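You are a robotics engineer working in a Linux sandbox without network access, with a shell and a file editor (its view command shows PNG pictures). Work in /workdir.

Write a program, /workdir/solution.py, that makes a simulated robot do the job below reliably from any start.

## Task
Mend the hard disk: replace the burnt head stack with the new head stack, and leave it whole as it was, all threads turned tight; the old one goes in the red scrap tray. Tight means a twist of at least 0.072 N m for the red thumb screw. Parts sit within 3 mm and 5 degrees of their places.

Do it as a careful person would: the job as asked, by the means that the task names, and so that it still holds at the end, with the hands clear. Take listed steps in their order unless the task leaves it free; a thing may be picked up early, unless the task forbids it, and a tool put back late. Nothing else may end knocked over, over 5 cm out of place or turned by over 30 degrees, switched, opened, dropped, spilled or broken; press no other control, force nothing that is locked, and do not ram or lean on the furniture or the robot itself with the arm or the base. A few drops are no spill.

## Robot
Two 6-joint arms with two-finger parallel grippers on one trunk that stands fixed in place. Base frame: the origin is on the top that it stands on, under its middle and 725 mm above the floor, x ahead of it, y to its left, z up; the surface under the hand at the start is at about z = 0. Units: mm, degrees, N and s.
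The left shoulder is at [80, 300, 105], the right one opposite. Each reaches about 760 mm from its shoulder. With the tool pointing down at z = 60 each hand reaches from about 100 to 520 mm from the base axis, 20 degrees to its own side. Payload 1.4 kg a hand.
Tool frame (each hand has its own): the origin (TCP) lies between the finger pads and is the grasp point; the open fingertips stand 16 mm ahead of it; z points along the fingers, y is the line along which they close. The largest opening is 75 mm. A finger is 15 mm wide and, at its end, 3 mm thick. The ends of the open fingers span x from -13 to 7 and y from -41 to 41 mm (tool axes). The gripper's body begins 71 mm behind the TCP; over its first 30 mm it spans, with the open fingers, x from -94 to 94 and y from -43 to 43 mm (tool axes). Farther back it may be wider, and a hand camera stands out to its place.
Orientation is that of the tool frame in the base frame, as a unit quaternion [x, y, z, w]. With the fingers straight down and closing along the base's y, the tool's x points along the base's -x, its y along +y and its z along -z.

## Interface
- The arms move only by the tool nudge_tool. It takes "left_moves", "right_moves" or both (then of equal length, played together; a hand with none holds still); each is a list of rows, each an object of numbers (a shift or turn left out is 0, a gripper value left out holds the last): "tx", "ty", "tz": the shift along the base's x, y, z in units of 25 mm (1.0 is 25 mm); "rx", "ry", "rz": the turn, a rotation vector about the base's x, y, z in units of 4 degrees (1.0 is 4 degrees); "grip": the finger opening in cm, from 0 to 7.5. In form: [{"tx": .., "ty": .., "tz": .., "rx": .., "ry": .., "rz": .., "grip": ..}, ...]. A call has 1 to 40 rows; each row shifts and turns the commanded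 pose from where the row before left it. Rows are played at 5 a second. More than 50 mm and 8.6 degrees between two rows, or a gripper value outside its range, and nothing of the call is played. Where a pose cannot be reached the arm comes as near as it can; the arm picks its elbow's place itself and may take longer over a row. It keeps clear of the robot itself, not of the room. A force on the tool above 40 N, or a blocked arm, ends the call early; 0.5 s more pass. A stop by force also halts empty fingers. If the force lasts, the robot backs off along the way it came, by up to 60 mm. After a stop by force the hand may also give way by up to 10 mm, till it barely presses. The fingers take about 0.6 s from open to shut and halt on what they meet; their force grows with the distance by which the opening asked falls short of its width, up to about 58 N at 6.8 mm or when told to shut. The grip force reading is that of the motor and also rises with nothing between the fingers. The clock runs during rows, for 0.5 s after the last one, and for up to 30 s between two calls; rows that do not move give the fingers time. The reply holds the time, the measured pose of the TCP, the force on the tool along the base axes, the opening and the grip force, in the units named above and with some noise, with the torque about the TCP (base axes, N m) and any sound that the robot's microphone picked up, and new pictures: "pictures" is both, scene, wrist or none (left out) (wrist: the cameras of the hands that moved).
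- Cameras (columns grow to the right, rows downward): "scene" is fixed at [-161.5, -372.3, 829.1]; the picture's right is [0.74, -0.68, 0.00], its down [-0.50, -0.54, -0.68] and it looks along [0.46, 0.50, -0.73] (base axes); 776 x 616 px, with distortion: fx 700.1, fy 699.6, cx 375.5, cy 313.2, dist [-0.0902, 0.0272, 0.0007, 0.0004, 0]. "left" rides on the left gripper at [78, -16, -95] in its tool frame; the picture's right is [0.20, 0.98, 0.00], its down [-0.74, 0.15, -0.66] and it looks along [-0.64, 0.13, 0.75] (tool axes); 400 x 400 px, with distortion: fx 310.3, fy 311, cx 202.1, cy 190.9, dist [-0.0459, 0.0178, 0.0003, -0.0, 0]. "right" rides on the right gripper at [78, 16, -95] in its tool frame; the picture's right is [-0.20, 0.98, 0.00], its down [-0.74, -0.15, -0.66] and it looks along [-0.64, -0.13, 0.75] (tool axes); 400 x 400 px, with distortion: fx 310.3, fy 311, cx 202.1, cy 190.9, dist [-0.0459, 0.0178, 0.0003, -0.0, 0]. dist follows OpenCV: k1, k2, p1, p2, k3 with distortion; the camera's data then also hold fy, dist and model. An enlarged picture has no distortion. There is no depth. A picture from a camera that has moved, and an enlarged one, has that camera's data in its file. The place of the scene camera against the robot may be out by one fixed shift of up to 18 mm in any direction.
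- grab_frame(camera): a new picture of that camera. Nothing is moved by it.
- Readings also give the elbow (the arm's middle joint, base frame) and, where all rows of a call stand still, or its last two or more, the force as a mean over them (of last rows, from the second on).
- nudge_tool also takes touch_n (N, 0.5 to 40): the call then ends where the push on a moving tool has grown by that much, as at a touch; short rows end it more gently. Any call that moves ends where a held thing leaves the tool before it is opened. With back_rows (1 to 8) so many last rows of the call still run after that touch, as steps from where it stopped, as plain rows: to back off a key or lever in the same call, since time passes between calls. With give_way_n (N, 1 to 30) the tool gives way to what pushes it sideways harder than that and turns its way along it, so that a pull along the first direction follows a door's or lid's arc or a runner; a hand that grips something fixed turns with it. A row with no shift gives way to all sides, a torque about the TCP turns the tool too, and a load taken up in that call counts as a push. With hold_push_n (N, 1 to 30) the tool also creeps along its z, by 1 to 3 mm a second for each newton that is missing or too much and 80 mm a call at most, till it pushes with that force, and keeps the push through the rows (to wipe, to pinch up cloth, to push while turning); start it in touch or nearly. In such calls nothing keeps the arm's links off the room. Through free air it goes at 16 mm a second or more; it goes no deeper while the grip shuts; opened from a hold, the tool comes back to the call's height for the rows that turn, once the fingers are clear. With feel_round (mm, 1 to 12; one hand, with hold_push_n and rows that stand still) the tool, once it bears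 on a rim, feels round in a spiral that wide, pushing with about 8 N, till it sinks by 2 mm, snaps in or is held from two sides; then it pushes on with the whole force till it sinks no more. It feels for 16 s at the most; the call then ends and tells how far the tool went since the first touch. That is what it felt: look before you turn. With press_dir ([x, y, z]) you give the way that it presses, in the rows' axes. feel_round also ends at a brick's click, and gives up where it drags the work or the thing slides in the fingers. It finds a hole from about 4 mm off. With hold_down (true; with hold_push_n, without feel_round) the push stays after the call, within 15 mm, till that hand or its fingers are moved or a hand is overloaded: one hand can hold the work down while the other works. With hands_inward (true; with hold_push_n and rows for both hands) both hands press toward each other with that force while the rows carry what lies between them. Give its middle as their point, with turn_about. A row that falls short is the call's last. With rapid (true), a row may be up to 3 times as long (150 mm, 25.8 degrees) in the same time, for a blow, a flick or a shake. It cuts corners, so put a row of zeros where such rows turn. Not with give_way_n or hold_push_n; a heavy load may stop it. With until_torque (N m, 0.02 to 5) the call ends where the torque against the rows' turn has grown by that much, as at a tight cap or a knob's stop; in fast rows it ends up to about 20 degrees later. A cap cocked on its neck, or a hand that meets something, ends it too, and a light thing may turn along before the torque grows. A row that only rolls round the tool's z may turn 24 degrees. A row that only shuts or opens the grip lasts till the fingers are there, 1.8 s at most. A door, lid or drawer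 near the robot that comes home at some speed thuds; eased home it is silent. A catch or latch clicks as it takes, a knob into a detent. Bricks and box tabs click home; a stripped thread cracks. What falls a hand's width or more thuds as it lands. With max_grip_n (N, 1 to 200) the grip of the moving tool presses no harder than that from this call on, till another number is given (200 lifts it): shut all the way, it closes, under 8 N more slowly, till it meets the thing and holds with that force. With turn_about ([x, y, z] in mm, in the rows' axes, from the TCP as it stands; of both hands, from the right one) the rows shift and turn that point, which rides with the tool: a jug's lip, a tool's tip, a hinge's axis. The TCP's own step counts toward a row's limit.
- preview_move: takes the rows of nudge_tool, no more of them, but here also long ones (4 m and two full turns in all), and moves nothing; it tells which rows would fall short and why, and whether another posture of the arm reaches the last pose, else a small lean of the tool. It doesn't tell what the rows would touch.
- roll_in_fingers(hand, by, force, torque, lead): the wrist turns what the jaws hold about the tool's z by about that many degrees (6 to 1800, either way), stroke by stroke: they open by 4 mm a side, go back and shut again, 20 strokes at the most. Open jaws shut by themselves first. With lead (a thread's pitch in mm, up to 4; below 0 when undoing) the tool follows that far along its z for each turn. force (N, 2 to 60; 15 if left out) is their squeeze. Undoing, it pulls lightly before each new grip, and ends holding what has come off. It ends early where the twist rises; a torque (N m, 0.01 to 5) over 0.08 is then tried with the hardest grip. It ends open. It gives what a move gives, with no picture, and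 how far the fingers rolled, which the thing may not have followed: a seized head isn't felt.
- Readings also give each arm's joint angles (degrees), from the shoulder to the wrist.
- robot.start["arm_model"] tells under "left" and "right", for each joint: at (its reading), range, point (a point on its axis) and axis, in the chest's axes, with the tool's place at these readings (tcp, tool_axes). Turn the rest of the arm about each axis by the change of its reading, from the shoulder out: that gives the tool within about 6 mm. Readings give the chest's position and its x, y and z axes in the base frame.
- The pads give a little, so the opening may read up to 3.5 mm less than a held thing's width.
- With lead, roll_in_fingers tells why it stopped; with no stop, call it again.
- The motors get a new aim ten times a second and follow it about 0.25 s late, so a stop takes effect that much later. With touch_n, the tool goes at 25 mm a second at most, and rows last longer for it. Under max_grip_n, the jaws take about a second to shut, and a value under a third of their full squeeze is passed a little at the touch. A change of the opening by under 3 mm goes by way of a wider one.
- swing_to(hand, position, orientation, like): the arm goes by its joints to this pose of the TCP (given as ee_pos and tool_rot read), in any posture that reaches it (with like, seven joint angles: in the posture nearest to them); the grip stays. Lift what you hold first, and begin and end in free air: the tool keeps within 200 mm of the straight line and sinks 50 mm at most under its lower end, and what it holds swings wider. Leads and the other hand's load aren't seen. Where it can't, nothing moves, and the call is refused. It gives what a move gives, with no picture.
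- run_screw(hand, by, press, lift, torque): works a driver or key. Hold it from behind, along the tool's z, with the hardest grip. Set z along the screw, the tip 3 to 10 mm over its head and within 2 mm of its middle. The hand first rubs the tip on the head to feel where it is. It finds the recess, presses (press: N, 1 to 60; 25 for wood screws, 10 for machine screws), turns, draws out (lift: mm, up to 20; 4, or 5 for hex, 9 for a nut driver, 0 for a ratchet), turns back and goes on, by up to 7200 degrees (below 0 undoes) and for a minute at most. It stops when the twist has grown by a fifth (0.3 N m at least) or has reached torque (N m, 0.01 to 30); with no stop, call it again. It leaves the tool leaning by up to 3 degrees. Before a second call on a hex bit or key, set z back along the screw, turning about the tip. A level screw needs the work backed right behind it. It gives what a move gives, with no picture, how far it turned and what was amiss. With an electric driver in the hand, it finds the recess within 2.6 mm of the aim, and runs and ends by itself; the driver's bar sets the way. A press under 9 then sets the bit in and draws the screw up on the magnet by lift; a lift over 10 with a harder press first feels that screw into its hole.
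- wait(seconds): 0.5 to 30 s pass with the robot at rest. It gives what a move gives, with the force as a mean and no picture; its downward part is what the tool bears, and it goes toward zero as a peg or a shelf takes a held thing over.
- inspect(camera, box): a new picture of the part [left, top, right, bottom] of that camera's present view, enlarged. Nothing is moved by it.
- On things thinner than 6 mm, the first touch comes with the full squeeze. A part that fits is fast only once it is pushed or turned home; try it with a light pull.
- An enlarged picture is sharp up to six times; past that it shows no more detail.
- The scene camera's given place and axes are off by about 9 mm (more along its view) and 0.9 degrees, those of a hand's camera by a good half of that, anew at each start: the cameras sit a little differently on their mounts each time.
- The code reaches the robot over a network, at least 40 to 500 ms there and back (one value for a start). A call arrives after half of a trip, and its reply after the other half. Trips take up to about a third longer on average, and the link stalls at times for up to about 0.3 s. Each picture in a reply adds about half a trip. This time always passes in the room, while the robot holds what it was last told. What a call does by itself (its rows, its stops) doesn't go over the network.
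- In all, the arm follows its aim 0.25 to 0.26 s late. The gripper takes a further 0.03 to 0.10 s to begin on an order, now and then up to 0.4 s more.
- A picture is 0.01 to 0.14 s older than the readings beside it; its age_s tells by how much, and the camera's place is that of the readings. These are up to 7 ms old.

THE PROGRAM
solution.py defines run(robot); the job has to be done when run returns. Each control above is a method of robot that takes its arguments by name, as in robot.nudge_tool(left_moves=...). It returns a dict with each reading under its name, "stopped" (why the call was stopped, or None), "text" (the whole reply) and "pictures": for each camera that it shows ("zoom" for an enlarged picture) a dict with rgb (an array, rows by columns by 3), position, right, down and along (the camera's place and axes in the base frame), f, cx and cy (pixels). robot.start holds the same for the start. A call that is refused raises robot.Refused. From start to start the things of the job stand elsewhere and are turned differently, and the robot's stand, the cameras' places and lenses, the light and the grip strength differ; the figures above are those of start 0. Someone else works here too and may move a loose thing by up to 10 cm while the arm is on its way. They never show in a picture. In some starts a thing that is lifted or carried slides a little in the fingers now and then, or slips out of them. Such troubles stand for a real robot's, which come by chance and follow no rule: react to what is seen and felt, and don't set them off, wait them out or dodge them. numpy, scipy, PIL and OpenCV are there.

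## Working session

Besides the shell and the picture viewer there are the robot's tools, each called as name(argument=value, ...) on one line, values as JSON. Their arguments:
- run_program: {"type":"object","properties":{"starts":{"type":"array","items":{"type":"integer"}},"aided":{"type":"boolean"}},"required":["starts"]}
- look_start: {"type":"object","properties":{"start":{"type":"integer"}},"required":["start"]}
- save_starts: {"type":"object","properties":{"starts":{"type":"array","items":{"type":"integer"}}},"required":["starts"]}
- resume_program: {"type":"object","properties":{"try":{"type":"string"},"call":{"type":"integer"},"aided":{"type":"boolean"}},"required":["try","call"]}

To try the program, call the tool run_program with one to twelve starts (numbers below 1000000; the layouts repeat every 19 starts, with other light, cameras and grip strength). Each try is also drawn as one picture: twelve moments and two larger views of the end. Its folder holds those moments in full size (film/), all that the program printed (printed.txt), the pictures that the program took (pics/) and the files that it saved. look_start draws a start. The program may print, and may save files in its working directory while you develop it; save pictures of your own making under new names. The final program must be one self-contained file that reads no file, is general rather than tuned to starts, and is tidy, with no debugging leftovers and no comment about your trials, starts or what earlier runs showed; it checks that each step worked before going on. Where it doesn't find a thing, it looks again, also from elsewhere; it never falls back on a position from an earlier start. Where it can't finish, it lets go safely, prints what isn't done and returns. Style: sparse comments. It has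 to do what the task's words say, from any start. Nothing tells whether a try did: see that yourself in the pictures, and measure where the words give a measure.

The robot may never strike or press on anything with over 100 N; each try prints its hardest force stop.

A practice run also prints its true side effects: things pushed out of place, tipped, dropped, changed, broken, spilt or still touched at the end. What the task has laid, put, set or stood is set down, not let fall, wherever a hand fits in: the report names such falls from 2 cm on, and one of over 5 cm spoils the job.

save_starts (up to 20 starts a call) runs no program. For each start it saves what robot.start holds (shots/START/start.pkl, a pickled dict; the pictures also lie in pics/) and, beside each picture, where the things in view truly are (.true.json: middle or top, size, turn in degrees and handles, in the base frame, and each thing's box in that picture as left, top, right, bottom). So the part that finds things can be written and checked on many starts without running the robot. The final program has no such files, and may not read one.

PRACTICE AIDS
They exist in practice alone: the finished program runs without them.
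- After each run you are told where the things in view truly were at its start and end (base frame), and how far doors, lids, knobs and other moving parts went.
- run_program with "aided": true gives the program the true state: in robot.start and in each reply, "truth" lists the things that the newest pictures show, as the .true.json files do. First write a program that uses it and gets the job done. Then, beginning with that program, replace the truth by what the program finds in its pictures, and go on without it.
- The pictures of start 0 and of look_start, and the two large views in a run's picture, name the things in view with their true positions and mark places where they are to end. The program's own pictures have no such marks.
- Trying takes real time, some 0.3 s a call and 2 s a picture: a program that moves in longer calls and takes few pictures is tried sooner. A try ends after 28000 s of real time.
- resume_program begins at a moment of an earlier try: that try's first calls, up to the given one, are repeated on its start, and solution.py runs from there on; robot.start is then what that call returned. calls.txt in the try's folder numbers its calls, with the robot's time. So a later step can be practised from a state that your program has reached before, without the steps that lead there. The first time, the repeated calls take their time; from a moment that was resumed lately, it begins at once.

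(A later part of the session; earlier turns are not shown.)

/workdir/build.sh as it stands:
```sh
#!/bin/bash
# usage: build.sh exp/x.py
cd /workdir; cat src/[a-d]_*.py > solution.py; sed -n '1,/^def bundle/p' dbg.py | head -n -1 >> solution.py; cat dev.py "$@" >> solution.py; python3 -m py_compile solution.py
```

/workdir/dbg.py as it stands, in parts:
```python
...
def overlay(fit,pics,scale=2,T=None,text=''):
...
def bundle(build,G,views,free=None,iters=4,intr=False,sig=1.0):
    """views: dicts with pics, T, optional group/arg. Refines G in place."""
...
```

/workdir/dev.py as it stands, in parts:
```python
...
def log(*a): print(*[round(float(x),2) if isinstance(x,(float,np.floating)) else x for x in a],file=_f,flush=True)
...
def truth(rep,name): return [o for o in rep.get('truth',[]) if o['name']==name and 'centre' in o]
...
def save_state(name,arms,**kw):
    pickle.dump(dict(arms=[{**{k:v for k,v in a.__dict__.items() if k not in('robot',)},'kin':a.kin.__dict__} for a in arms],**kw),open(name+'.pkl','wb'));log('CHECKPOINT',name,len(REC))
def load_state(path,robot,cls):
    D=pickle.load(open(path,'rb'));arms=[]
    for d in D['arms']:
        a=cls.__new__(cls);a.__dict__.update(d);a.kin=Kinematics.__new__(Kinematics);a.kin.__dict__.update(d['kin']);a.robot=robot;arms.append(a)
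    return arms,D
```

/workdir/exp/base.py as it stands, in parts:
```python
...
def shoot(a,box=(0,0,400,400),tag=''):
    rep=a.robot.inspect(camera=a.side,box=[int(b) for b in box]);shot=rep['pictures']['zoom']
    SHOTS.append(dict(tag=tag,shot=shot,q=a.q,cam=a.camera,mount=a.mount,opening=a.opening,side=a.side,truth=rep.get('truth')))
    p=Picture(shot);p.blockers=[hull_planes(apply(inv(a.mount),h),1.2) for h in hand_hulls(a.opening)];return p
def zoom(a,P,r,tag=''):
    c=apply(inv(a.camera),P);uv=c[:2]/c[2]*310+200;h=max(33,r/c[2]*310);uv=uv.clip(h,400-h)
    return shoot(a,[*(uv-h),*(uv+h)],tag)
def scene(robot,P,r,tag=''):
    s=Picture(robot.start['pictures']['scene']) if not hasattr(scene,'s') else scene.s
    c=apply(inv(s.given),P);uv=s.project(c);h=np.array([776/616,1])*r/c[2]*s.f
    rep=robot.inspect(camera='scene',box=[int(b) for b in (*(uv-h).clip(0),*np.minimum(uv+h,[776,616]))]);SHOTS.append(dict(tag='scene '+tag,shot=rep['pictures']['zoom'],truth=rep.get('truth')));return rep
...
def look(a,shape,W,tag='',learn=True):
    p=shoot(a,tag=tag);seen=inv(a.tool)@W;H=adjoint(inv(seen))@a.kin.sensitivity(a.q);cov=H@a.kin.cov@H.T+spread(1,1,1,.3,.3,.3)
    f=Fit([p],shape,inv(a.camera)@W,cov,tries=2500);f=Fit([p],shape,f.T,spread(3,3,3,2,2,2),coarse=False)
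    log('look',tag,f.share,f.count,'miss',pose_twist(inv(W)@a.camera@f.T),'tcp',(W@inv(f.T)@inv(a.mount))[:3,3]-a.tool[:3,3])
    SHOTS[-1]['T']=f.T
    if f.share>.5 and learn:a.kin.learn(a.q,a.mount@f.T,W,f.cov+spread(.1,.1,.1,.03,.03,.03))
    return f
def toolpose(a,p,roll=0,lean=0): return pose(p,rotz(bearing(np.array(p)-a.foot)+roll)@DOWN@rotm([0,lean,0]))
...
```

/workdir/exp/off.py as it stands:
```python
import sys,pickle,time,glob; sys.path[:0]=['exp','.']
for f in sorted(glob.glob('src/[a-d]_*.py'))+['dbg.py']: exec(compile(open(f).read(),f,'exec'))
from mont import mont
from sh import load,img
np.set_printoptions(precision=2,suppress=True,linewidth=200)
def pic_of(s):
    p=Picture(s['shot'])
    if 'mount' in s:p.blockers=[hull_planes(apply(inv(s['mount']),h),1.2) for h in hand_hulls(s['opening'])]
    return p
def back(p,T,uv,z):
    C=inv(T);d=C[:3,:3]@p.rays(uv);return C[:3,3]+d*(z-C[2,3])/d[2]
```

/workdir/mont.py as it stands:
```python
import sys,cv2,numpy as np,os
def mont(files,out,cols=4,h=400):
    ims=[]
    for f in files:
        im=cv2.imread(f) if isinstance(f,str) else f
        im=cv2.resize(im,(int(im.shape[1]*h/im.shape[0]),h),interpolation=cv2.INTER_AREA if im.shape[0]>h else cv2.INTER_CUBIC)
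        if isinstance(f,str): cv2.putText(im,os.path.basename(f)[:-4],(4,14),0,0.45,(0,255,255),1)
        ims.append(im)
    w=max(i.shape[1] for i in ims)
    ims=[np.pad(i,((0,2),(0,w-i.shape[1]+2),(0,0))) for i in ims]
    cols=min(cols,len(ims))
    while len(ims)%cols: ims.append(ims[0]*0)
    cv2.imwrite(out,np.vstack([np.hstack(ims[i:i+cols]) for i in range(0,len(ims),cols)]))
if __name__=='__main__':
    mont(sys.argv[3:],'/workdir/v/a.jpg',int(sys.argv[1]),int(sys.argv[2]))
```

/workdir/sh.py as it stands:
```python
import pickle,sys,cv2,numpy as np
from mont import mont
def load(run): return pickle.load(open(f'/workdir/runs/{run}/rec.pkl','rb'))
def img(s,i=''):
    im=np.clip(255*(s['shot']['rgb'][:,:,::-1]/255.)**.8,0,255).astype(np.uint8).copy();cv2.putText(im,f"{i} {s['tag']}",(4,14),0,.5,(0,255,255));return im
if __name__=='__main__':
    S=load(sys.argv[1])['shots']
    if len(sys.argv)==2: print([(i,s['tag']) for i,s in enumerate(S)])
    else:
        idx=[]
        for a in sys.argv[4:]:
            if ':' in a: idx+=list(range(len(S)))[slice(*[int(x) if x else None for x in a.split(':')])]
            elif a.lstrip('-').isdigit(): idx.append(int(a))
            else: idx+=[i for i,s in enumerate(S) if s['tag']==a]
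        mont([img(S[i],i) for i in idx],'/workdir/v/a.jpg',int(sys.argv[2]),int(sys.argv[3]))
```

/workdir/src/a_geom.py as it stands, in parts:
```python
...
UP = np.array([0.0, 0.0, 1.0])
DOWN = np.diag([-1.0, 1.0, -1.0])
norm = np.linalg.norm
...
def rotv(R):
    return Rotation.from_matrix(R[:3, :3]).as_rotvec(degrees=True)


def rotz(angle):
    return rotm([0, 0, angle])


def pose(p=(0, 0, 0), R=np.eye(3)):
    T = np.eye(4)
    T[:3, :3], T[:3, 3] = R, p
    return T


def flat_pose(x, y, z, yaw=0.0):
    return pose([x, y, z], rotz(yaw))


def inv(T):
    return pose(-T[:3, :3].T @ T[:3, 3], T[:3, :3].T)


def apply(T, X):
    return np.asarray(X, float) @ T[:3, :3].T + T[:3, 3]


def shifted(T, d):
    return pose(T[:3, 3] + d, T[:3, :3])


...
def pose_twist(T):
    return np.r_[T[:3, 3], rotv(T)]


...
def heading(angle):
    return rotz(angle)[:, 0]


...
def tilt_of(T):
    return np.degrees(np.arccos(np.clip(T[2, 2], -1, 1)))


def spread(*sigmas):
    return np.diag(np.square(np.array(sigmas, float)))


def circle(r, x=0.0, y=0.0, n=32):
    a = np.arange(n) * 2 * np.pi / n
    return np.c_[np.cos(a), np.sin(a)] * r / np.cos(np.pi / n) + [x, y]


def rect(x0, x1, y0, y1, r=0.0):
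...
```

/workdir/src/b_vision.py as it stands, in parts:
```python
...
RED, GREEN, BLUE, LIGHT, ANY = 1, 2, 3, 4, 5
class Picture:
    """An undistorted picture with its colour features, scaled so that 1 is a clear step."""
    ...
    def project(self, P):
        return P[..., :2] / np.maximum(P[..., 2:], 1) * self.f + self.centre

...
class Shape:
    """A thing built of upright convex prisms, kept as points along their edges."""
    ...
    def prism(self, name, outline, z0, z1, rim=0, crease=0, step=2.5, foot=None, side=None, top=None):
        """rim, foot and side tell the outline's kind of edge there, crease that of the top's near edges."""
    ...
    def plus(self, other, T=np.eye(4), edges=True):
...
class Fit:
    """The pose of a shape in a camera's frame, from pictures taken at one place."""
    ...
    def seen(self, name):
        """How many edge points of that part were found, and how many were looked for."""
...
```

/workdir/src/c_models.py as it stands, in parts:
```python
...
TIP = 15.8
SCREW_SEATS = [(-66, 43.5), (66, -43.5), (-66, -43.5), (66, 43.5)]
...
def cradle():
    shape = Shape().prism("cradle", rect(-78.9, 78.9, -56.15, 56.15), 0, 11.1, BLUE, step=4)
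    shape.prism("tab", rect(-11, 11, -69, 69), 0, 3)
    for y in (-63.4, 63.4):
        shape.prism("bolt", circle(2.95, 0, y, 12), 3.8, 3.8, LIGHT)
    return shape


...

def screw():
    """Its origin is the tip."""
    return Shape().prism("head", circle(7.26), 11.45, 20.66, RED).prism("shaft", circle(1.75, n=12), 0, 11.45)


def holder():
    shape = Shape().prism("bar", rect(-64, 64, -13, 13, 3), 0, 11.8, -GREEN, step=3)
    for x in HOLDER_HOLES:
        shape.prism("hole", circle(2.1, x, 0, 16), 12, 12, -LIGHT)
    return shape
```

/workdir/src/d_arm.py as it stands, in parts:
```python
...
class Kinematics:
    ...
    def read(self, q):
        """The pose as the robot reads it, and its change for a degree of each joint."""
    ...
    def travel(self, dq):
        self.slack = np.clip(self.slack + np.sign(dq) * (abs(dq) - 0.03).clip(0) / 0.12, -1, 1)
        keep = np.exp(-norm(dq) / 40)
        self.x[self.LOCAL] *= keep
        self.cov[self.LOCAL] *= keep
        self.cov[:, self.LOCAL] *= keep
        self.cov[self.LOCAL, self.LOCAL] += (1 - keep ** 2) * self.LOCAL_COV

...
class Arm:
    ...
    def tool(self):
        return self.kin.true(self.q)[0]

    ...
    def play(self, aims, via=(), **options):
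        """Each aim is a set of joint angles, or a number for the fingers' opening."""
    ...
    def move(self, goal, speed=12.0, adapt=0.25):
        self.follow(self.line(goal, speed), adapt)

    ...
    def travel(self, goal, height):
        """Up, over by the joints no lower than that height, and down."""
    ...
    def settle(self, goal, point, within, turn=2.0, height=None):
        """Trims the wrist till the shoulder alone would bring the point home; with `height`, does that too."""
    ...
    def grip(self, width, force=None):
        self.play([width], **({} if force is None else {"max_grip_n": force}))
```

```bash
cd /workdir && cat > exp/geo6.py <<'E'
exec(open('exp/off.py').read())
G=dict(r=7.26,z0=11.45,z1=20.66,rt=6.6,zt=21.5,sr=1.5,s0=0.3)
def scr(g):
    return Shape().prism('head',circle(g['r'],n=96),g['z0'],g['z1'],RED,step=1).prism('top',circle(g['rt'],n=48),g['zt'],g['zt'],ANY).prism('shaft',circle(g['sr'],n=24),g['s0'],g['z0'],0,foot=ANY)
views=[];sh=scr(G)
for run in ('010_start12','011_start12','012_start0','012_start18','012_start12','012_start16'):
    A=load(run)['shots']
    for i,s in enumerate(A):
        if 'fits' in s and 'screw' in s['fits']:
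            P=[pic_of(s)];tr=[o for o in s['truth'] if o['name']=='red thumb screw'];c=(s['cam']@s['fits']['screw'])[:3,3];tr=min(tr,key=lambda o:norm(o['centre']-c))
            f=Fit(P,sh,s['fits']['screw'],spread(1,.3,1,.5,4,.01),coarse=False);views.append(dict(pics=P,T=f.T,cov=spread(1,.3,1,1,4,.01),held=(run,s,tr)))
        elif 'T' in A[i-1] and 'T' not in s and s['shot']['f']>1200 and 'cam' in s and s['tag']!='up' and (i%3==0 or '012' in run):
            P=[pic_of(s)];T=min([A[i-1]['T']@flat_pose(*e,24.5) for e in SCREW_SEATS],key=lambda T:norm(P[0].project(apply(T,[0,0,15]))-200))
            f=Fit(P,sh,T,spread(.3,.3,2,.01,.01,.01));views.append(dict(pics=P,T=f.T,cov=spread(.1,.1,1,.03,.03,.01),T0=T))
for k in range(2):bundle(scr,G,views,[k for k in G if k not in('z0','r')],iters=4)
for v in views:
    f=Fit(v['pics'],scr(G),v['T'],spread(1,1,1,3,3,.01),coarse=False)
    if 'held' in v: run,s,tr=v['held'];T=s['cam']@f.T;print(run,round(f.share,2),f.count,'tilt',tilt_of(T).round(1),tr['tilt'],(s['mount']@f.T)[:3,3],(s['mount']@f.T)[:2,2]*57.3,np.sqrt(np.diag(f.cov)),f.seen('shaft')[0])
    else: print(round(f.share,2),pose_twist(inv(v['T0'])@f.T))
H=[v for v in views if 'held' in v]
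mont([overlay(v['fit'],v['pics'],3)[0][300:1000,250:950] for v in views[:8:3]+H[::9]],'v/a.jpg',4,500)
E
python3 exp/geo6.py
```

```text
median px 0.492
z1=20.71, rt=6.46, zt=21.70, sr=1.53, s0=0.42
median px 0.488
z1=20.70, rt=6.46, zt=21.70, sr=1.52, s0=0.43
0.7 [ 0.31  0.27 -1.36  0.37 -0.49  0.  ]
0.68 [-0.03  0.   -0.56  0.14  0.03 -0.  ]
0.76 [ 0.   -0.17  0.47 -0.22 -0.17  0.  ]
0.69 [-0.15 -0.2   1.46 -0.01 -0.    0.  ]
0.88 [ 0.01 -0.09  1.5  -0.37 -0.15 -0.  ]
0.68 [-0.13 -0.28  0.6  -0.04 -0.07  0.  ]
0.76 [-0.1   0.06 -0.58  0.28  0.31 -0.  ]
0.73 [ 0.11  0.02 -1.59 -0.02 -0.17  0.  ]
0.73 [ 0.08 -0.15 -1.79 -0.25 -0.22  0.  ]
0.72 [-0.    0.16 -1.48  0.81 -0.04 -0.  ]
0.81 [ 0.34  0.35 -1.47  0.43 -0.78 -0.  ]
0.85 [ 0.37  0.18 -1.53 -0.41 -1.11 -0.  ]
0.82 [ 0.03 -0.16  1.83 -0.12 -0.49  0.  ]
012_start0 0.97 91 tilt 0.1 0 [ 0.79 -0.19 24.91] [ 0.15 -0.04] [0.18 0.08 0.23 0.27 0.2  0.01] 12
012_start0 0.91 84 tilt 0.6 0 [ 0.06  0.08 25.84] [ 0.27 -0.44] [0.2  0.11 0.24 0.33 0.26 0.01] 12
012_start0 0.95 87 tilt 0.6 1 [ 0.28 -0.1  25.7 ] [-0.03  0.12] [0.19 0.07 0.26 0.27 0.2  0.01] 12
0.74 [ 0.62  0.49  1.6  -0.06 -0.05 -0.  ]
012_start0 0.98 88 tilt 0.3 0 [ 1.33 -0.18 24.44] [-0.03 -0.05] [0.16 0.07 0.21 0.26 0.2  0.01] 12
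012_start0 0.93 84 tilt 0.3 0 [ 0.82 -0.04 25.24] [-0.1  -0.02] [0.16 0.06 0.22 0.24 0.19 0.01] 12
0.74 [ 0.6   0.25  1.37  0.14 -0.39 -0.  ]
012_start0 0.98 91 tilt 0.9 0 [ 0.13 -0.17 24.36] [1.06 0.1 ] [0.16 0.07 0.21 0.25 0.19 0.01] 12
012_start0 0.92 83 tilt 0.5 0 [-0.24 -0.08 25.04] [0.86 0.15] [0.21 0.08 0.26 0.29 0.26 0.01] 12
0.75 [ 0.77  0.14  1.8  -0.33 -0.48 -0.  ]
012_start0 0.91 82 tilt 1.3 1 [ 0.08  0.3  24.56] [-0.3  -0.79] [0.17 0.07 0.22 0.25 0.19 0.01] 11
012_start0 0.93 86 tilt 1.4 1 [ 0.32  0.25 24.25] [-0.31 -0.79] [0.17 0.08 0.23 0.28 0.19 0.01] 12
0.7 [ 0.17  0.08  1.68  0.   -0.18 -0.  ]
012_start18 0.93 82 tilt 1.1 1 [-0.79 -0.27 26.3 ] [0.67 0.19] [0.2  0.09 0.25 0.3  0.24 0.01] 12
012_start18 0.93 82 tilt 0.8 0 [-0.66 -0.27 26.16] [0.63 0.23] [0.17 0.06 0.23 0.23 0.2  0.01] 11
0.74 [ 0.33  0.31  1.71  0.46 -0.23  0.  ]
012_start18 0.92 85 tilt 0.8 0 [ 0.96 -0.25 25.58] [ 0.29 -0.1 ] [0.21 0.09 0.24 0.27 0.24 0.01] 10
012_start18 0.87 79 tilt 1.2 1 [ 0.45 -0.26 26.29] [0.28 0.19] [0.22 0.1  0.26 0.32 0.29 0.01] 9
012_start18 0.89 82 tilt 1.2 1 [ 0.55 -0.16 26.27] [ 0.06 -0.12] [0.2  0.08 0.25 0.3  0.25 0.01] 10
012_start18 0.89 82 tilt 1.1 1 [ 0.61 -0.15 26.2 ] [ 0.05 -0.18] [0.19 0.07 0.25 0.27 0.22 0.01] 9
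012_start18 0.87 80 tilt 0.7 0 [ 0.51 -0.11 26.32] [ 0.06 -0.26] [0.18 0.07 0.24 0.25 0.21 0.01] 12
0.7 [ 0.7   0.21  2.29  0.3  -0.33  0.  ]
012_start18 0.9 83 tilt 0.5 0 [ 0.9  -0.26 25.14] [ 0.38 -0.14] [0.23 0.08 0.27 0.26 0.26 0.01] 8
012_start18 0.93 86 tilt 0.5 0 [ 0.58 -0.22 25.71] [ 0.14 -0.04] [0.19 0.07 0.23 0.26 0.21 0.01] 10
0.69 [ 0.48  0.2   1.72  0.2  -0.18 -0.  ]
012_start18 0.96 86 tilt 0.5 0 [ 1.47 -0.19 25.46] [-0.31 -0.24] [0.18 0.08 0.21 0.28 0.22 0.01] 12
012_start18 0.93 84 tilt 1.3 1 [ 1.4  -0.17 25.61] [-0.37 -0.22] [0.17 0.06 0.22 0.24 0.2  0.01] 11
0.71 [ 0.15 -0.05  1.58 -0.05 -0.24 -0.  ]
012_start12 0.93 84 tilt 0.9 1 [ 0.39 -0.24 25.16] [ 0.44 -0.06] [0.18 0.09 0.22 0.29 0.22 0.01] 11
012_start12 0.96 86 tilt 1.2 1 [ 0.06 -0.14 25.67] [ 0.39 -0.22] [0.18 0.09 0.24 0.29 0.21 0.01] 11
0.69 [ 0.56  0.17  1.54  0.3  -0.31  0.  ]
012_start12 0.94 85 tilt 2.0 1 [-0.74 -0.15 25.09] [ 1.76 -0.21] [0.16 0.1  0.21 0.34 0.23 0.01] 12
012_start12 0.93 84 tilt 0.9 1 [-0.75 -0.34 25.39] [1.22 0.38] [0.17 0.07 0.23 0.24 0.21 0.01] 12
012_start12 0.92 83 tilt 0.5 0 [-0.89 -0.24 25.58] [1.25 0.1 ] [0.19 0.07 0.25 0.26 0.2  0.01] 12
012_start12 0.93 84 tilt 0.3 0 [-0.79 -0.23 25.45] [ 1.26 -0.05] [0.18 0.07 0.24 0.26 0.21 0.01] 12
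0.72 [0.3  0.   1.19 0.77 0.06 0.  ]
012_start12 0.88 78 tilt 4.7 4 [-0.14 -0.09 22.65] [ 4.42 -0.85] [0.19 0.13 0.26 0.4  0.22 0.01] 6
012_start12 0.91 81 tilt 4.9 5 [-0.52 -0.11 23.17] [ 4.4  -0.61] [0.2  0.11 0.27 0.36 0.25 0.01] 7
012_start12 0.95 84 tilt 4.7 5 [-0.59 -0.07 23.28] [ 4.37 -0.58] [0.18 0.1  0.27 0.33 0.24 0.01] 9
012_start12 0.9 80 tilt 4.6 4 [-0.6  -0.2  23.28] [ 4.42 -0.28] [0.17 0.11 0.26 0.35 0.22 0.01] 10
012_start12 0.74 66 tilt 1.7 4 [ 1.19 -0.67 22.92] [-0.86  1.26] [0.21 0.16 0.27 0.58 0.32 0.01] 8
012_start12 0.95 84 tilt 3.8 3 [-0.46 -0.21 23.05] [ 4.56 -0.22] [0.18 0.08 0.28 0.3  0.24 0.01] 10
012_start12 0.82 74 tilt 2.7 3 [ 1.12 -0.85 22.96] [-0.84  2.25] [0.23 0.08 0.29 0.34 0.39 0.01] 9
0.74 [ 0.67  0.21  1.7   0.   -0.32  0.  ]
012_start12 0.96 86 tilt 0.7 1 [ 0.32 -0.14 24.08] [ 0.85 -0.36] [0.17 0.07 0.22 0.25 0.2  0.01] 12
012_start12 0.95 84 tilt 0.3 0 [-0.08 -0.05 24.75] [ 0.66 -0.17] [0.18 0.08 0.24 0.31 0.2  0.01] 12
0.68 [-0.03 -0.2   0.94 -0.26 -0.14 -0.  ]
012_start16 0.92 79 tilt 0.5 0 [ 0.18 -0.05 25.81] [ 0.38 -0.29] [0.2  0.14 0.3  0.47 0.26 0.01] 10
012_start16 0.9 77 tilt 0.2 0 [-0.   -0.11 26.08] [0.36 0.  ] [0.17 0.08 0.26 0.28 0.21 0.01] 11
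012_start16 0.91 78 tilt 0.2 0 [-0.02 -0.1  26.11] [0.31 0.02] [0.17 0.08 0.25 0.28 0.2  0.01] 11
012_start16 0.91 78 tilt 0.6 0 [ 0.02 -0.11 26.02] [ 0.41 -0.03] [0.18 0.09 0.26 0.34 0.22 0.01] 11
```

View /workdir/v/a.jpg

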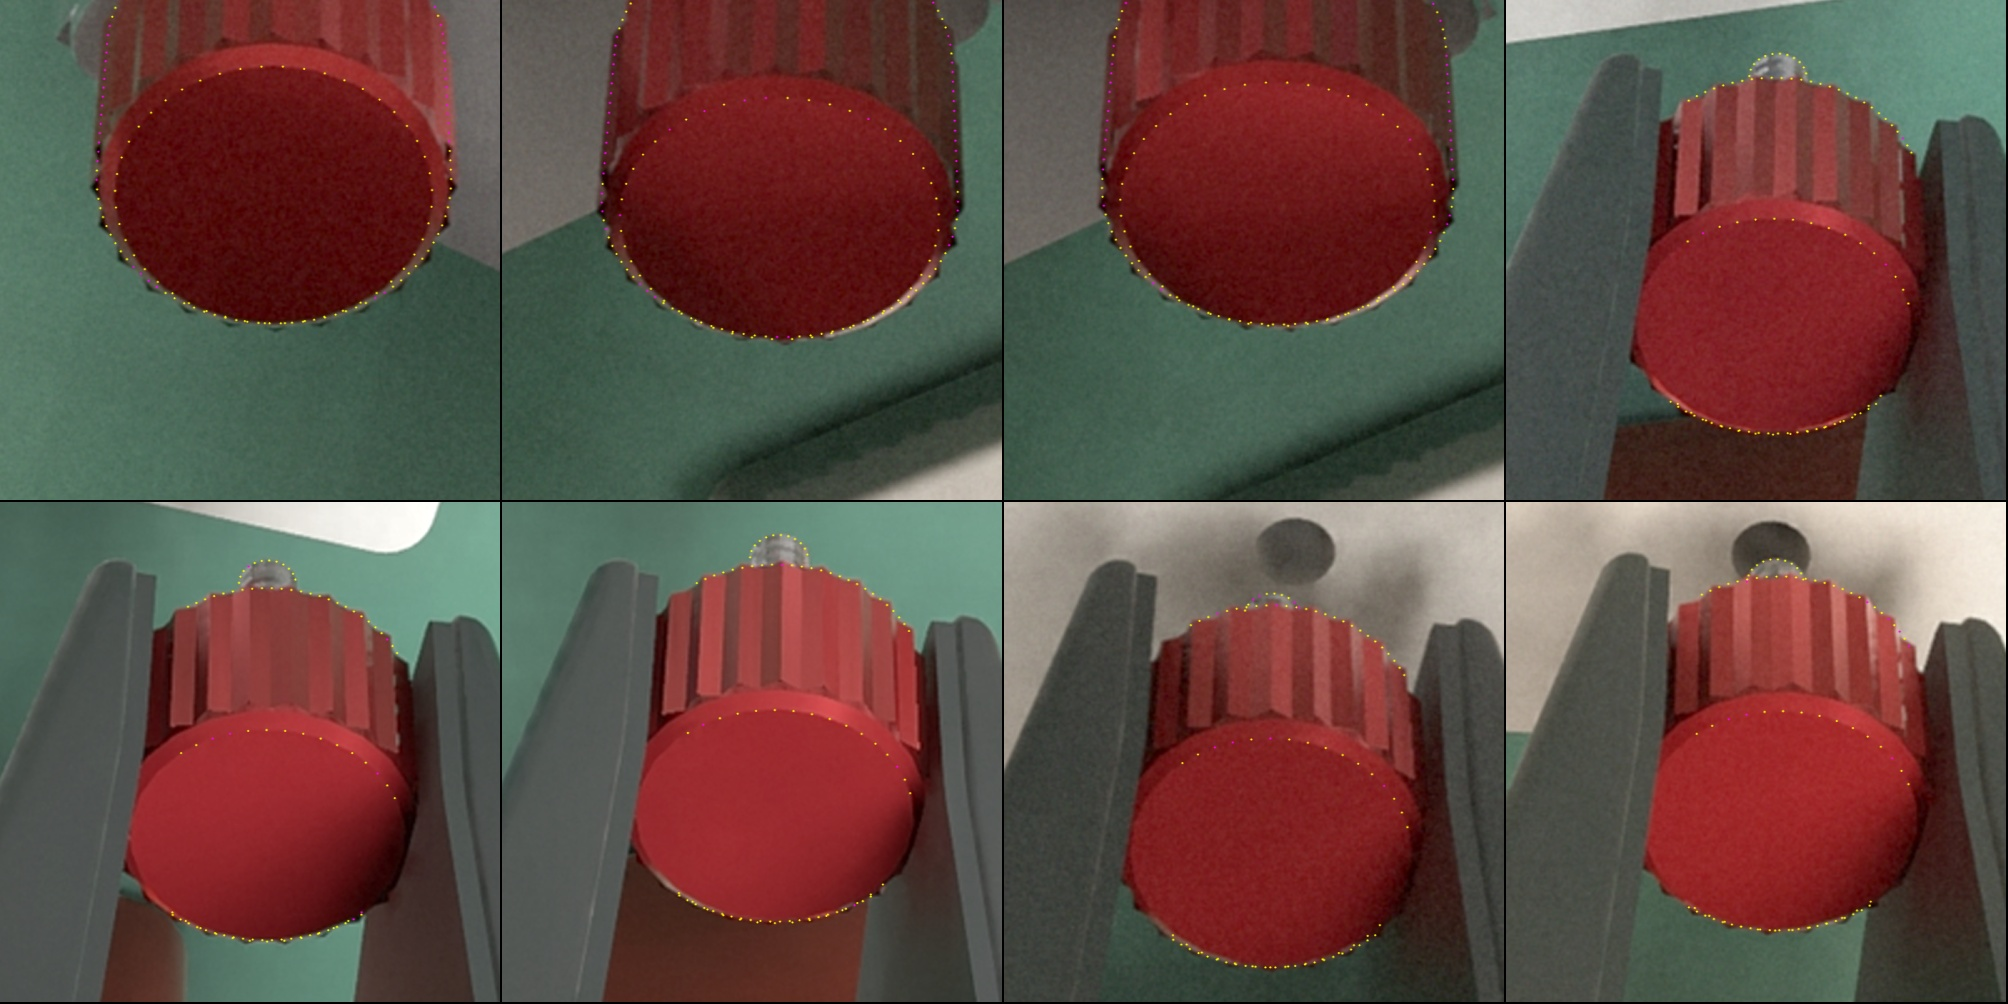

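```bash
cd /workdir && python3 - <<'E'
s=open('src/c_models.py').read()
a=s.index('def screw');b=s.index('def holder')
s=s[:a]+'''def body():
    shape = cradle().prism("rim", rect(-73.3, 73.3, -50.6, 50.6), 5, 13.2)
    for x, y in SCREW_SEATS:
        shape.prism("post", circle(4.5, x, y), 14, 25.5, side=ANY).prism("post", circle(3.66, x, y, 16), 28.5, 28.5, ANY)
        shape.prism("post", circle(1.76, x, y, 12), 28.5, 28.5, -LIGHT)
    shape.prism("floor", rect(-69.45, 69.45, -47, 47), 13.9, 13.9, LIGHT, step=4)
    shape.prism("socket", rect(-66.3, -53.7, 8.2, 31.8, 1), 13.9, 19.2, -LIGHT)
    shape.prism("socket", rect(-64.55, -55.45, 11.9, 28.1), 19.2, 19.2, -BLUE, step=1.5)
    shape.prism("platter", circle(47.5, 21, 0, 96), 18, 23.8, ANY, ANY, step=4, foot=0, side=0)
    shape.prism("spindle", circle(16, 21), 25.2, 25.2, ANY)
    for y in (-4, 4):
        ramp = Shape().prism("ramp", rect(45.1, 52, y - 1.45, y + 1.45), 13.9, 26.1, -BLUE, step=1.5)
        shape = shape.plus(ramp, flat_pose(-40, -8, 0, 69))
    return shape


def screw():
    """Its origin is the tip."""
    shape = Shape().prism("head", circle(7.26, n=96), 11.45, 20.7, RED, step=1, side=0)
    shape.prism("face", circle(6.46, n=48), 21.7, 21.7, ANY)
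    return shape.prism("shaft", circle(1.52, n=24), 0.43, 11.45, foot=ANY)


'''+s[b:]
open('src/c_models.py','w').write(s)
E
cat > exp/e13.py <<'E'
BODY=body()
def tr(*names): log([(o['name'],o['centre'],o['yaw'],o['tilt']) for n in names for o in truth(SHOTS[-1],n)])
def main(robot):
    (a,),D=load_state('/workdir/runs/012_start18/seen.pkl',robot,Arm);W=D['W'];scene.s=Picture(pickle.load(open('/workdir/shots/18/start.pkl','rb'))['pictures']['scene'])
    PIV=W@flat_pose(-40,-8,0,69)
    def grasp(x,tipz): return PIV@pose([x,0,tipz+TIP],rotz(180)@DOWN)
    def views(P,tag,r,rolls=(-100,-50,10,90),h=50,learn=False):
        for roll in rolls:
            a.travel(toolpose(a,P+UP*h,roll),60)
            look(a,BODY,W,tag) if learn else shoot(a,tag=tag)
            zoom(a,P,r,tag+'z')
    for name,T,o,dest in (('top magnet',grasp(-20,22),52,[107,-85,-18]),('burnt head stack',grasp(-.5,21),19,[175,150,-11])):
        a.grip(o);a.travel(shifted(T,UP*22),60);look(a,BODY,W);a.move(shifted(T,UP*10));look(a,BODY,W);a.settle(shifted(T,UP*5),GP,.3,1);a.move(pose([*a.tool[:2,3]*.5+T[:2,3]*.5,T[2,3]],T[:3,:3]),4);look(a,BODY,W,'at');a.settle(T,GP,.5,1,.6)
        a.grip(0,35);log(name,a.opening,pose_twist(inv(T)@a.tool));look(a,BODY,W,'grip');zoom(a,apply(a.tool,GP),30,'gripz');T0=a.tool
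        for dz in (3,8,16):
            a.move(shifted(T0,UP*dz),3,0);log(dz,a.tool[:3,3]-T0[:3,3],a.reply['left_wrist_force']);look(a,BODY,W,'lift');zoom(a,apply(a.tool,GP),40,'liftz');tr(name,'hard disk body')
        scene(robot,a.tool[:3,3]-UP*15,50,'held')
        G=shifted(T,dest);a.travel(shifted(G,UP*25),75);shoot(a,tag='carry');zoom(a,apply(a.tool,GP),40,'carryz');tr(name)
        a.move(shifted(G,-UP*1.5),5,0);log('down',a.tool[:3,3]-G[:3,3]);a.grip(o+8);a.move(shifted(a.tool,UP*30));a.grip(75)
        views(apply(G,GP),name,45,(-100,-10,90));tr(name)
        if name=='top magnet':views(apply(PIV,[-10,0,20]),'nomag',40,(-100,0,100),40,True)
    views(apply(PIV,[-10,0,20]),'empty',35,(-105,-50,0,50,105),35,True)
    scene(robot,np.array([320,-10,5]),40,'magnet');scene(robot,np.array([395,260,5]),80,'tray')
    views(np.array([122,93,5.]),'new',50,(-60,0,60),50);tr('new head stack')
    a.travel(toolpose(a,np.array([260,330,90])),85);scene(robot,apply(W,[-40,0,15]),55,'empty');scene(robot,np.array([115,84,5]),55,'new');scene(robot,np.array([0,0,100]),150,'pole')
    a.grip(60);save_state('empty',[a],W=W,H=D['H'])
    a.travel(toolpose(a,np.array([290,200,80])),80)
    for k in range(15):
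        q=a.q;e=np.eye(6)[4]*[0,.3,1.1][k//5]*(-1)**k;a.play([a.aim+e]*3+[a.aim]);log('noop',e[4],a.q-q)
    T0=a.kin.read(a.aim)[0]
    for b in (0,45):
      for yaw in range(-180,31,30):
        poses=[T0,pose([250,60,60],rotz(-60)@DOWN)]+[pose(heading(b)*r+UP*22,rotz(yaw)@DOWN) for r in range(220,55,-5)]
        rows=[dict(zip(("tx","ty","tz","rx","ry","rz"),np.r_[(q[:3,3]-p[:3,3])/25,rotv(q@inv(p))/4].tolist())) for p,q in zip(poses,poses[1:])]
        try: log('pole',b,yaw,robot.preview_move(left_moves=rows)['text'][:420].replace('\n','|'))
        except Exception as e: log(e)
E
./build.sh exp/base.py exp/e13.py
```

```text
(no output)
```

resume_program(try="012_start18", call=263, aided=true)

```text
start 18: the program ran to its end; ended at 832 s after 154 calls; force stops 0; side effects: hd base was pushed out of place; picture: runs/013_start18/film.png
truly, at the start (base frame, mm): new head stack middle [115.0, 84.0, 7.0], turned 45.0 degrees; hard disk cover middle [260.0, 100.0, 32.0], turned -90.0 degrees; red thumb screw middle [194.0, 144.0, 34.0], turned -90.0 degrees; red thumb screw middle [326.0, 143.0, 34.0], turned -90.0 degrees; red thumb screw middle [194.0, 57.0, 34.0], turned -90.0 degrees; red thumb screw middle [326.0, 56.0, 34.0], turned -90.0 degrees; red scrap tray top [395.0, 260.0, 4.0], turned -90.0 degrees; slim laptop drive middle [415.0, -250.0, 23.0], turned -90.0 degrees; red scrap tray middle [395.0, 260.0, 12.0], turned -90.0 degrees; yellow shock pad middle [410.0, -345.0, 3.0], turned -96.0 degrees; screw holder middle [290.0, 265.0, 6.0], turned -90.0 degrees; bridge board middle [390.0, -420.0, 8.0], turned -85.0 degrees; orange sealing frame middle [252.0, -255.0, 7.0], turned -88.0 degrees; rugged case shell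 middle [260.0, -420.0, 23.0], turned -90.0 degrees; head stack stand middle [208.0, 265.0, 12.0], turned -90.0 degrees; portable drive leaflet middle [584.0, -420.0, 133.0], turned -90.0 degrees
truly, at the end (base frame, mm): new head stack middle [115.0, 84.0, 7.0], turned 45.0 degrees; hard disk cover middle [205.0, -32.0, 18.0], turned -90.0 degrees; top magnet middle [308.0, -8.0, 22.0], turned -85.0 degrees; red thumb screw middle [289.0, 314.0, 15.0], turned 82.0 degrees; red thumb screw middle [291.0, 219.0, 15.0], turned -9.0 degrees; red thumb screw middle [291.0, 250.0, 15.0], turned 27.0 degrees; red thumb screw middle [291.0, 283.0, 15.0], turned -144.0 degrees; burnt head stack middle [313.0, 21.0, 25.0], turned -85.0 degrees; red scrap tray top [395.0, 260.0, 4.0], turned -90.0 degrees; screw holder middle [290.0, 266.0, 6.0], turned -89.0 degrees; slim laptop drive middle [415.0, -250.0, 23.0], turned -90.0 degrees; head stack stand middle [208.0, 265.0, 12.0], turned -90.0 degrees; yellow shock pad middle [410.0, -345.0, 3.0], turned -96.0 degrees; red scrap tray middle [395.0, 260.0, 12.0], turned -90.0 degrees; bridge board middle [390.0, -420.0, 8.0], turned -85.0 degrees; orange sealing frame middle [252.0, -255.0, 7.0], turned -88.0 degrees
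```

```bash
cd /workdir && grep -v -E '^( settle|look (empty|nomag)|pole)' runs/013*/log.txt | cut -c1-170; grep ^pole runs/013*/log.txt | head -3
```

```text
look  0.92 274 miss [-0.48 -0.25 -0.03 -0.24  0.32 -0.38] tcp [ 0.32 -0.3  -0.34]
look  0.92 268 miss [ 0.47  0.42  0.21 -0.09  0.17  0.07] tcp [-0.64 -0.43 -0.4 ]
look at 0.91 277 miss [ 0.35  0.04 -0.28 -0.05 -0.01  0.02] tcp [-0.35 -0.06  0.26]
top magnet 40.8 [ 0.28  0.32 -0.22  0.13 -0.16 -0.33]
look grip 0.91 272 miss [ 0.15  0.35  0.06 -0.03  0.02  0.21] tcp [-0.26 -0.2  -0.09]
3 [-0.21  0.42  0.6 ] [-0.1, -0.2, -1.4]
look lift 0.9 270 miss [-0.19  0.49  0.48  0.1   0.1   0.01] tcp [ 0.12 -0.42 -0.51]
[('top magnet', [213.0, 74.0, 24.0], -90.0, 0), ('hard disk body', [260.0, 100.0, 17.0], -90.0, 0)]
8 [-0.47  0.58  2.18] [-1.3, -0.9, -4.2]
look lift 0.81 243 miss [-0.77  0.65  1.46 -0.08  0.55  0.11] tcp [ 0.35 -0.61 -1.94]
[('top magnet', [213.0, 73.0, 25.0], -90.0, 1), ('hard disk body', [260.0, 100.0, 18.0], -90.0, 1)]
16 [-0.38  1.03  8.77] [0.6, -0.4, -5.3]
look lift 0.81 243 miss [-1.24 -0.27  5.57 -2.9   1.8  -0.05] tcp [ 0.01 -1.79 -8.37]
[('top magnet', [212.0, 75.0, 33.0], -90.0, 4), ('hard disk body', [259.0, 101.0, 23.0], -90.0, 4)]
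[('top magnet', [309.0, -6.0, 33.0], -85.0, 4)]
down [-10.05   2.24  15.64]
[('top magnet', [308.0, -8.0, 22.0], -85.0, 9)]
look  0.25 100 miss [-1.75  2.83 -1.96 -2.26 -2.72  0.86] tcp [ 4.49 -4.71  3.23]
look  0.24 92 miss [-0.51  0.04  0.52  0.37 -1.67 -0.19] tcp [1.86 0.12 0.63]
look at 0.25 92 miss [-0.23  0.25  0.23 -0.23 -1.02  0.07] tcp [ 0.87 -0.35  0.42]
burnt head stack 0.0 [ 0.26  0.42 -0.59  0.58 -0.47 -0.34]
look grip 0.23 92 miss [ 0.57  0.09  0.56  0.35 -0.79 -0.06] tcp [-0.05  0.09  0.04]
3 [-0.12  0.14  2.63] [-1.0, -2.4, -0.4]
look lift 0.27 106 miss [-0.06 -0.02  0.18  0.08 -1.57 -0.01] tcp [1.17 0.07 0.91]
[('hard disk body', [353.0, 23.0, 20.0], -85.0, 9)]
8 [ 0.37 -0.1   9.32] [0.1, -2.1, -0.3]
look lift 0.24 96 miss [-0.2  -0.42  0.06  0.36 -2.18 -0.14] tcp [2.03 0.62 1.45]
[('hard disk body', [353.0, 23.0, 20.0], -85.0, 9)]
16 [-0.23  0.48 16.34] [0.5, -2.1, 1.1]
look lift 0.26 108 miss [-0.45  0.25 -1.25 -1.3  -1.58  0.9 ] tcp [ 1.84 -0.89  2.13]
[('hard disk body', [353.0, 23.0, 20.0], -85.0, 9)]
[]
down [ 3.2  -0.06 -1.85]
[]
[('new head stack', [115.0, 84.0, 7.0], 45.0, 0)]
CHECKPOINT empty 122
noop 0.0 [-0.09 -0.    0.    0.   -0.01  0.  ]
noop -0.0 [-0.    0.02 -0.05  0.03  0.   -0.  ]
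noop 0.0 [0. 0. 0. 0. 0. 0.]
noop -0.0 [0. 0. 0. 0. 0. 0.]
noop 0.0 [-0.   -0.01 -0.01  0.01 -0.    0.  ]
noop -0.3 [-0.16  0.   -0.01 -0.02 -0.06 -0.01]
noop 0.3 [ 0.09 -0.01 -0.02 -0.01  0.11 -0.  ]
noop -0.3 [-0.09 -0.    0.    0.   -0.1   0.  ]
noop 0.3 [ 0.09 -0.01 -0.02 -0.01  0.11 -0.  ]
noop -0.3 [-0.14 -0.    0.01  0.01 -0.14 -0.09]
noop 1.1 [ 0.15  0.04 -0.07  0.09  0.13  0.09]
noop -1.1 [-0.11 -0.04  0.05 -0.11 -0.29 -0.  ]
noop 1.1 [ 0.05  0.03 -0.06  0.11  0.27  0.01]
noop -1.1 [-0.04 -0.01 -0.01 -0.   -0.27 -0.01]
noop 1.1 [ 0.12  0.   -0.01 -0.01  0.29  0.  ]
pole 0 -180 left hand would fall short: row 22, 23, 24, 25, 26, 27, 28, 29, 30, 31, 32, 33, 34 (row 22: the arm would meet the robot's body; short by 6.0 mm and 0.0 degrees; no clear posture reaches the last pose from here)
pole 0 -150 left hand would fall short: row 19, 20, 21, 22, 23, 24, 25, 26, 27, 28, 29, 30, 31, 32, 33, 34 (row 19: the arm would meet the robot's body; short by 4.0 mm and 0.0 degrees; no clear posture reaches the last pose from here)
pole 0 -120 left hand would fall short: row 25, 26, 27, 28, 29, 30, 31, 32, 33, 34 (row 25: the arm would meet the robot's body; short by 6.0 mm and 0.0 degrees; no clear posture reaches the last pose from here)
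```

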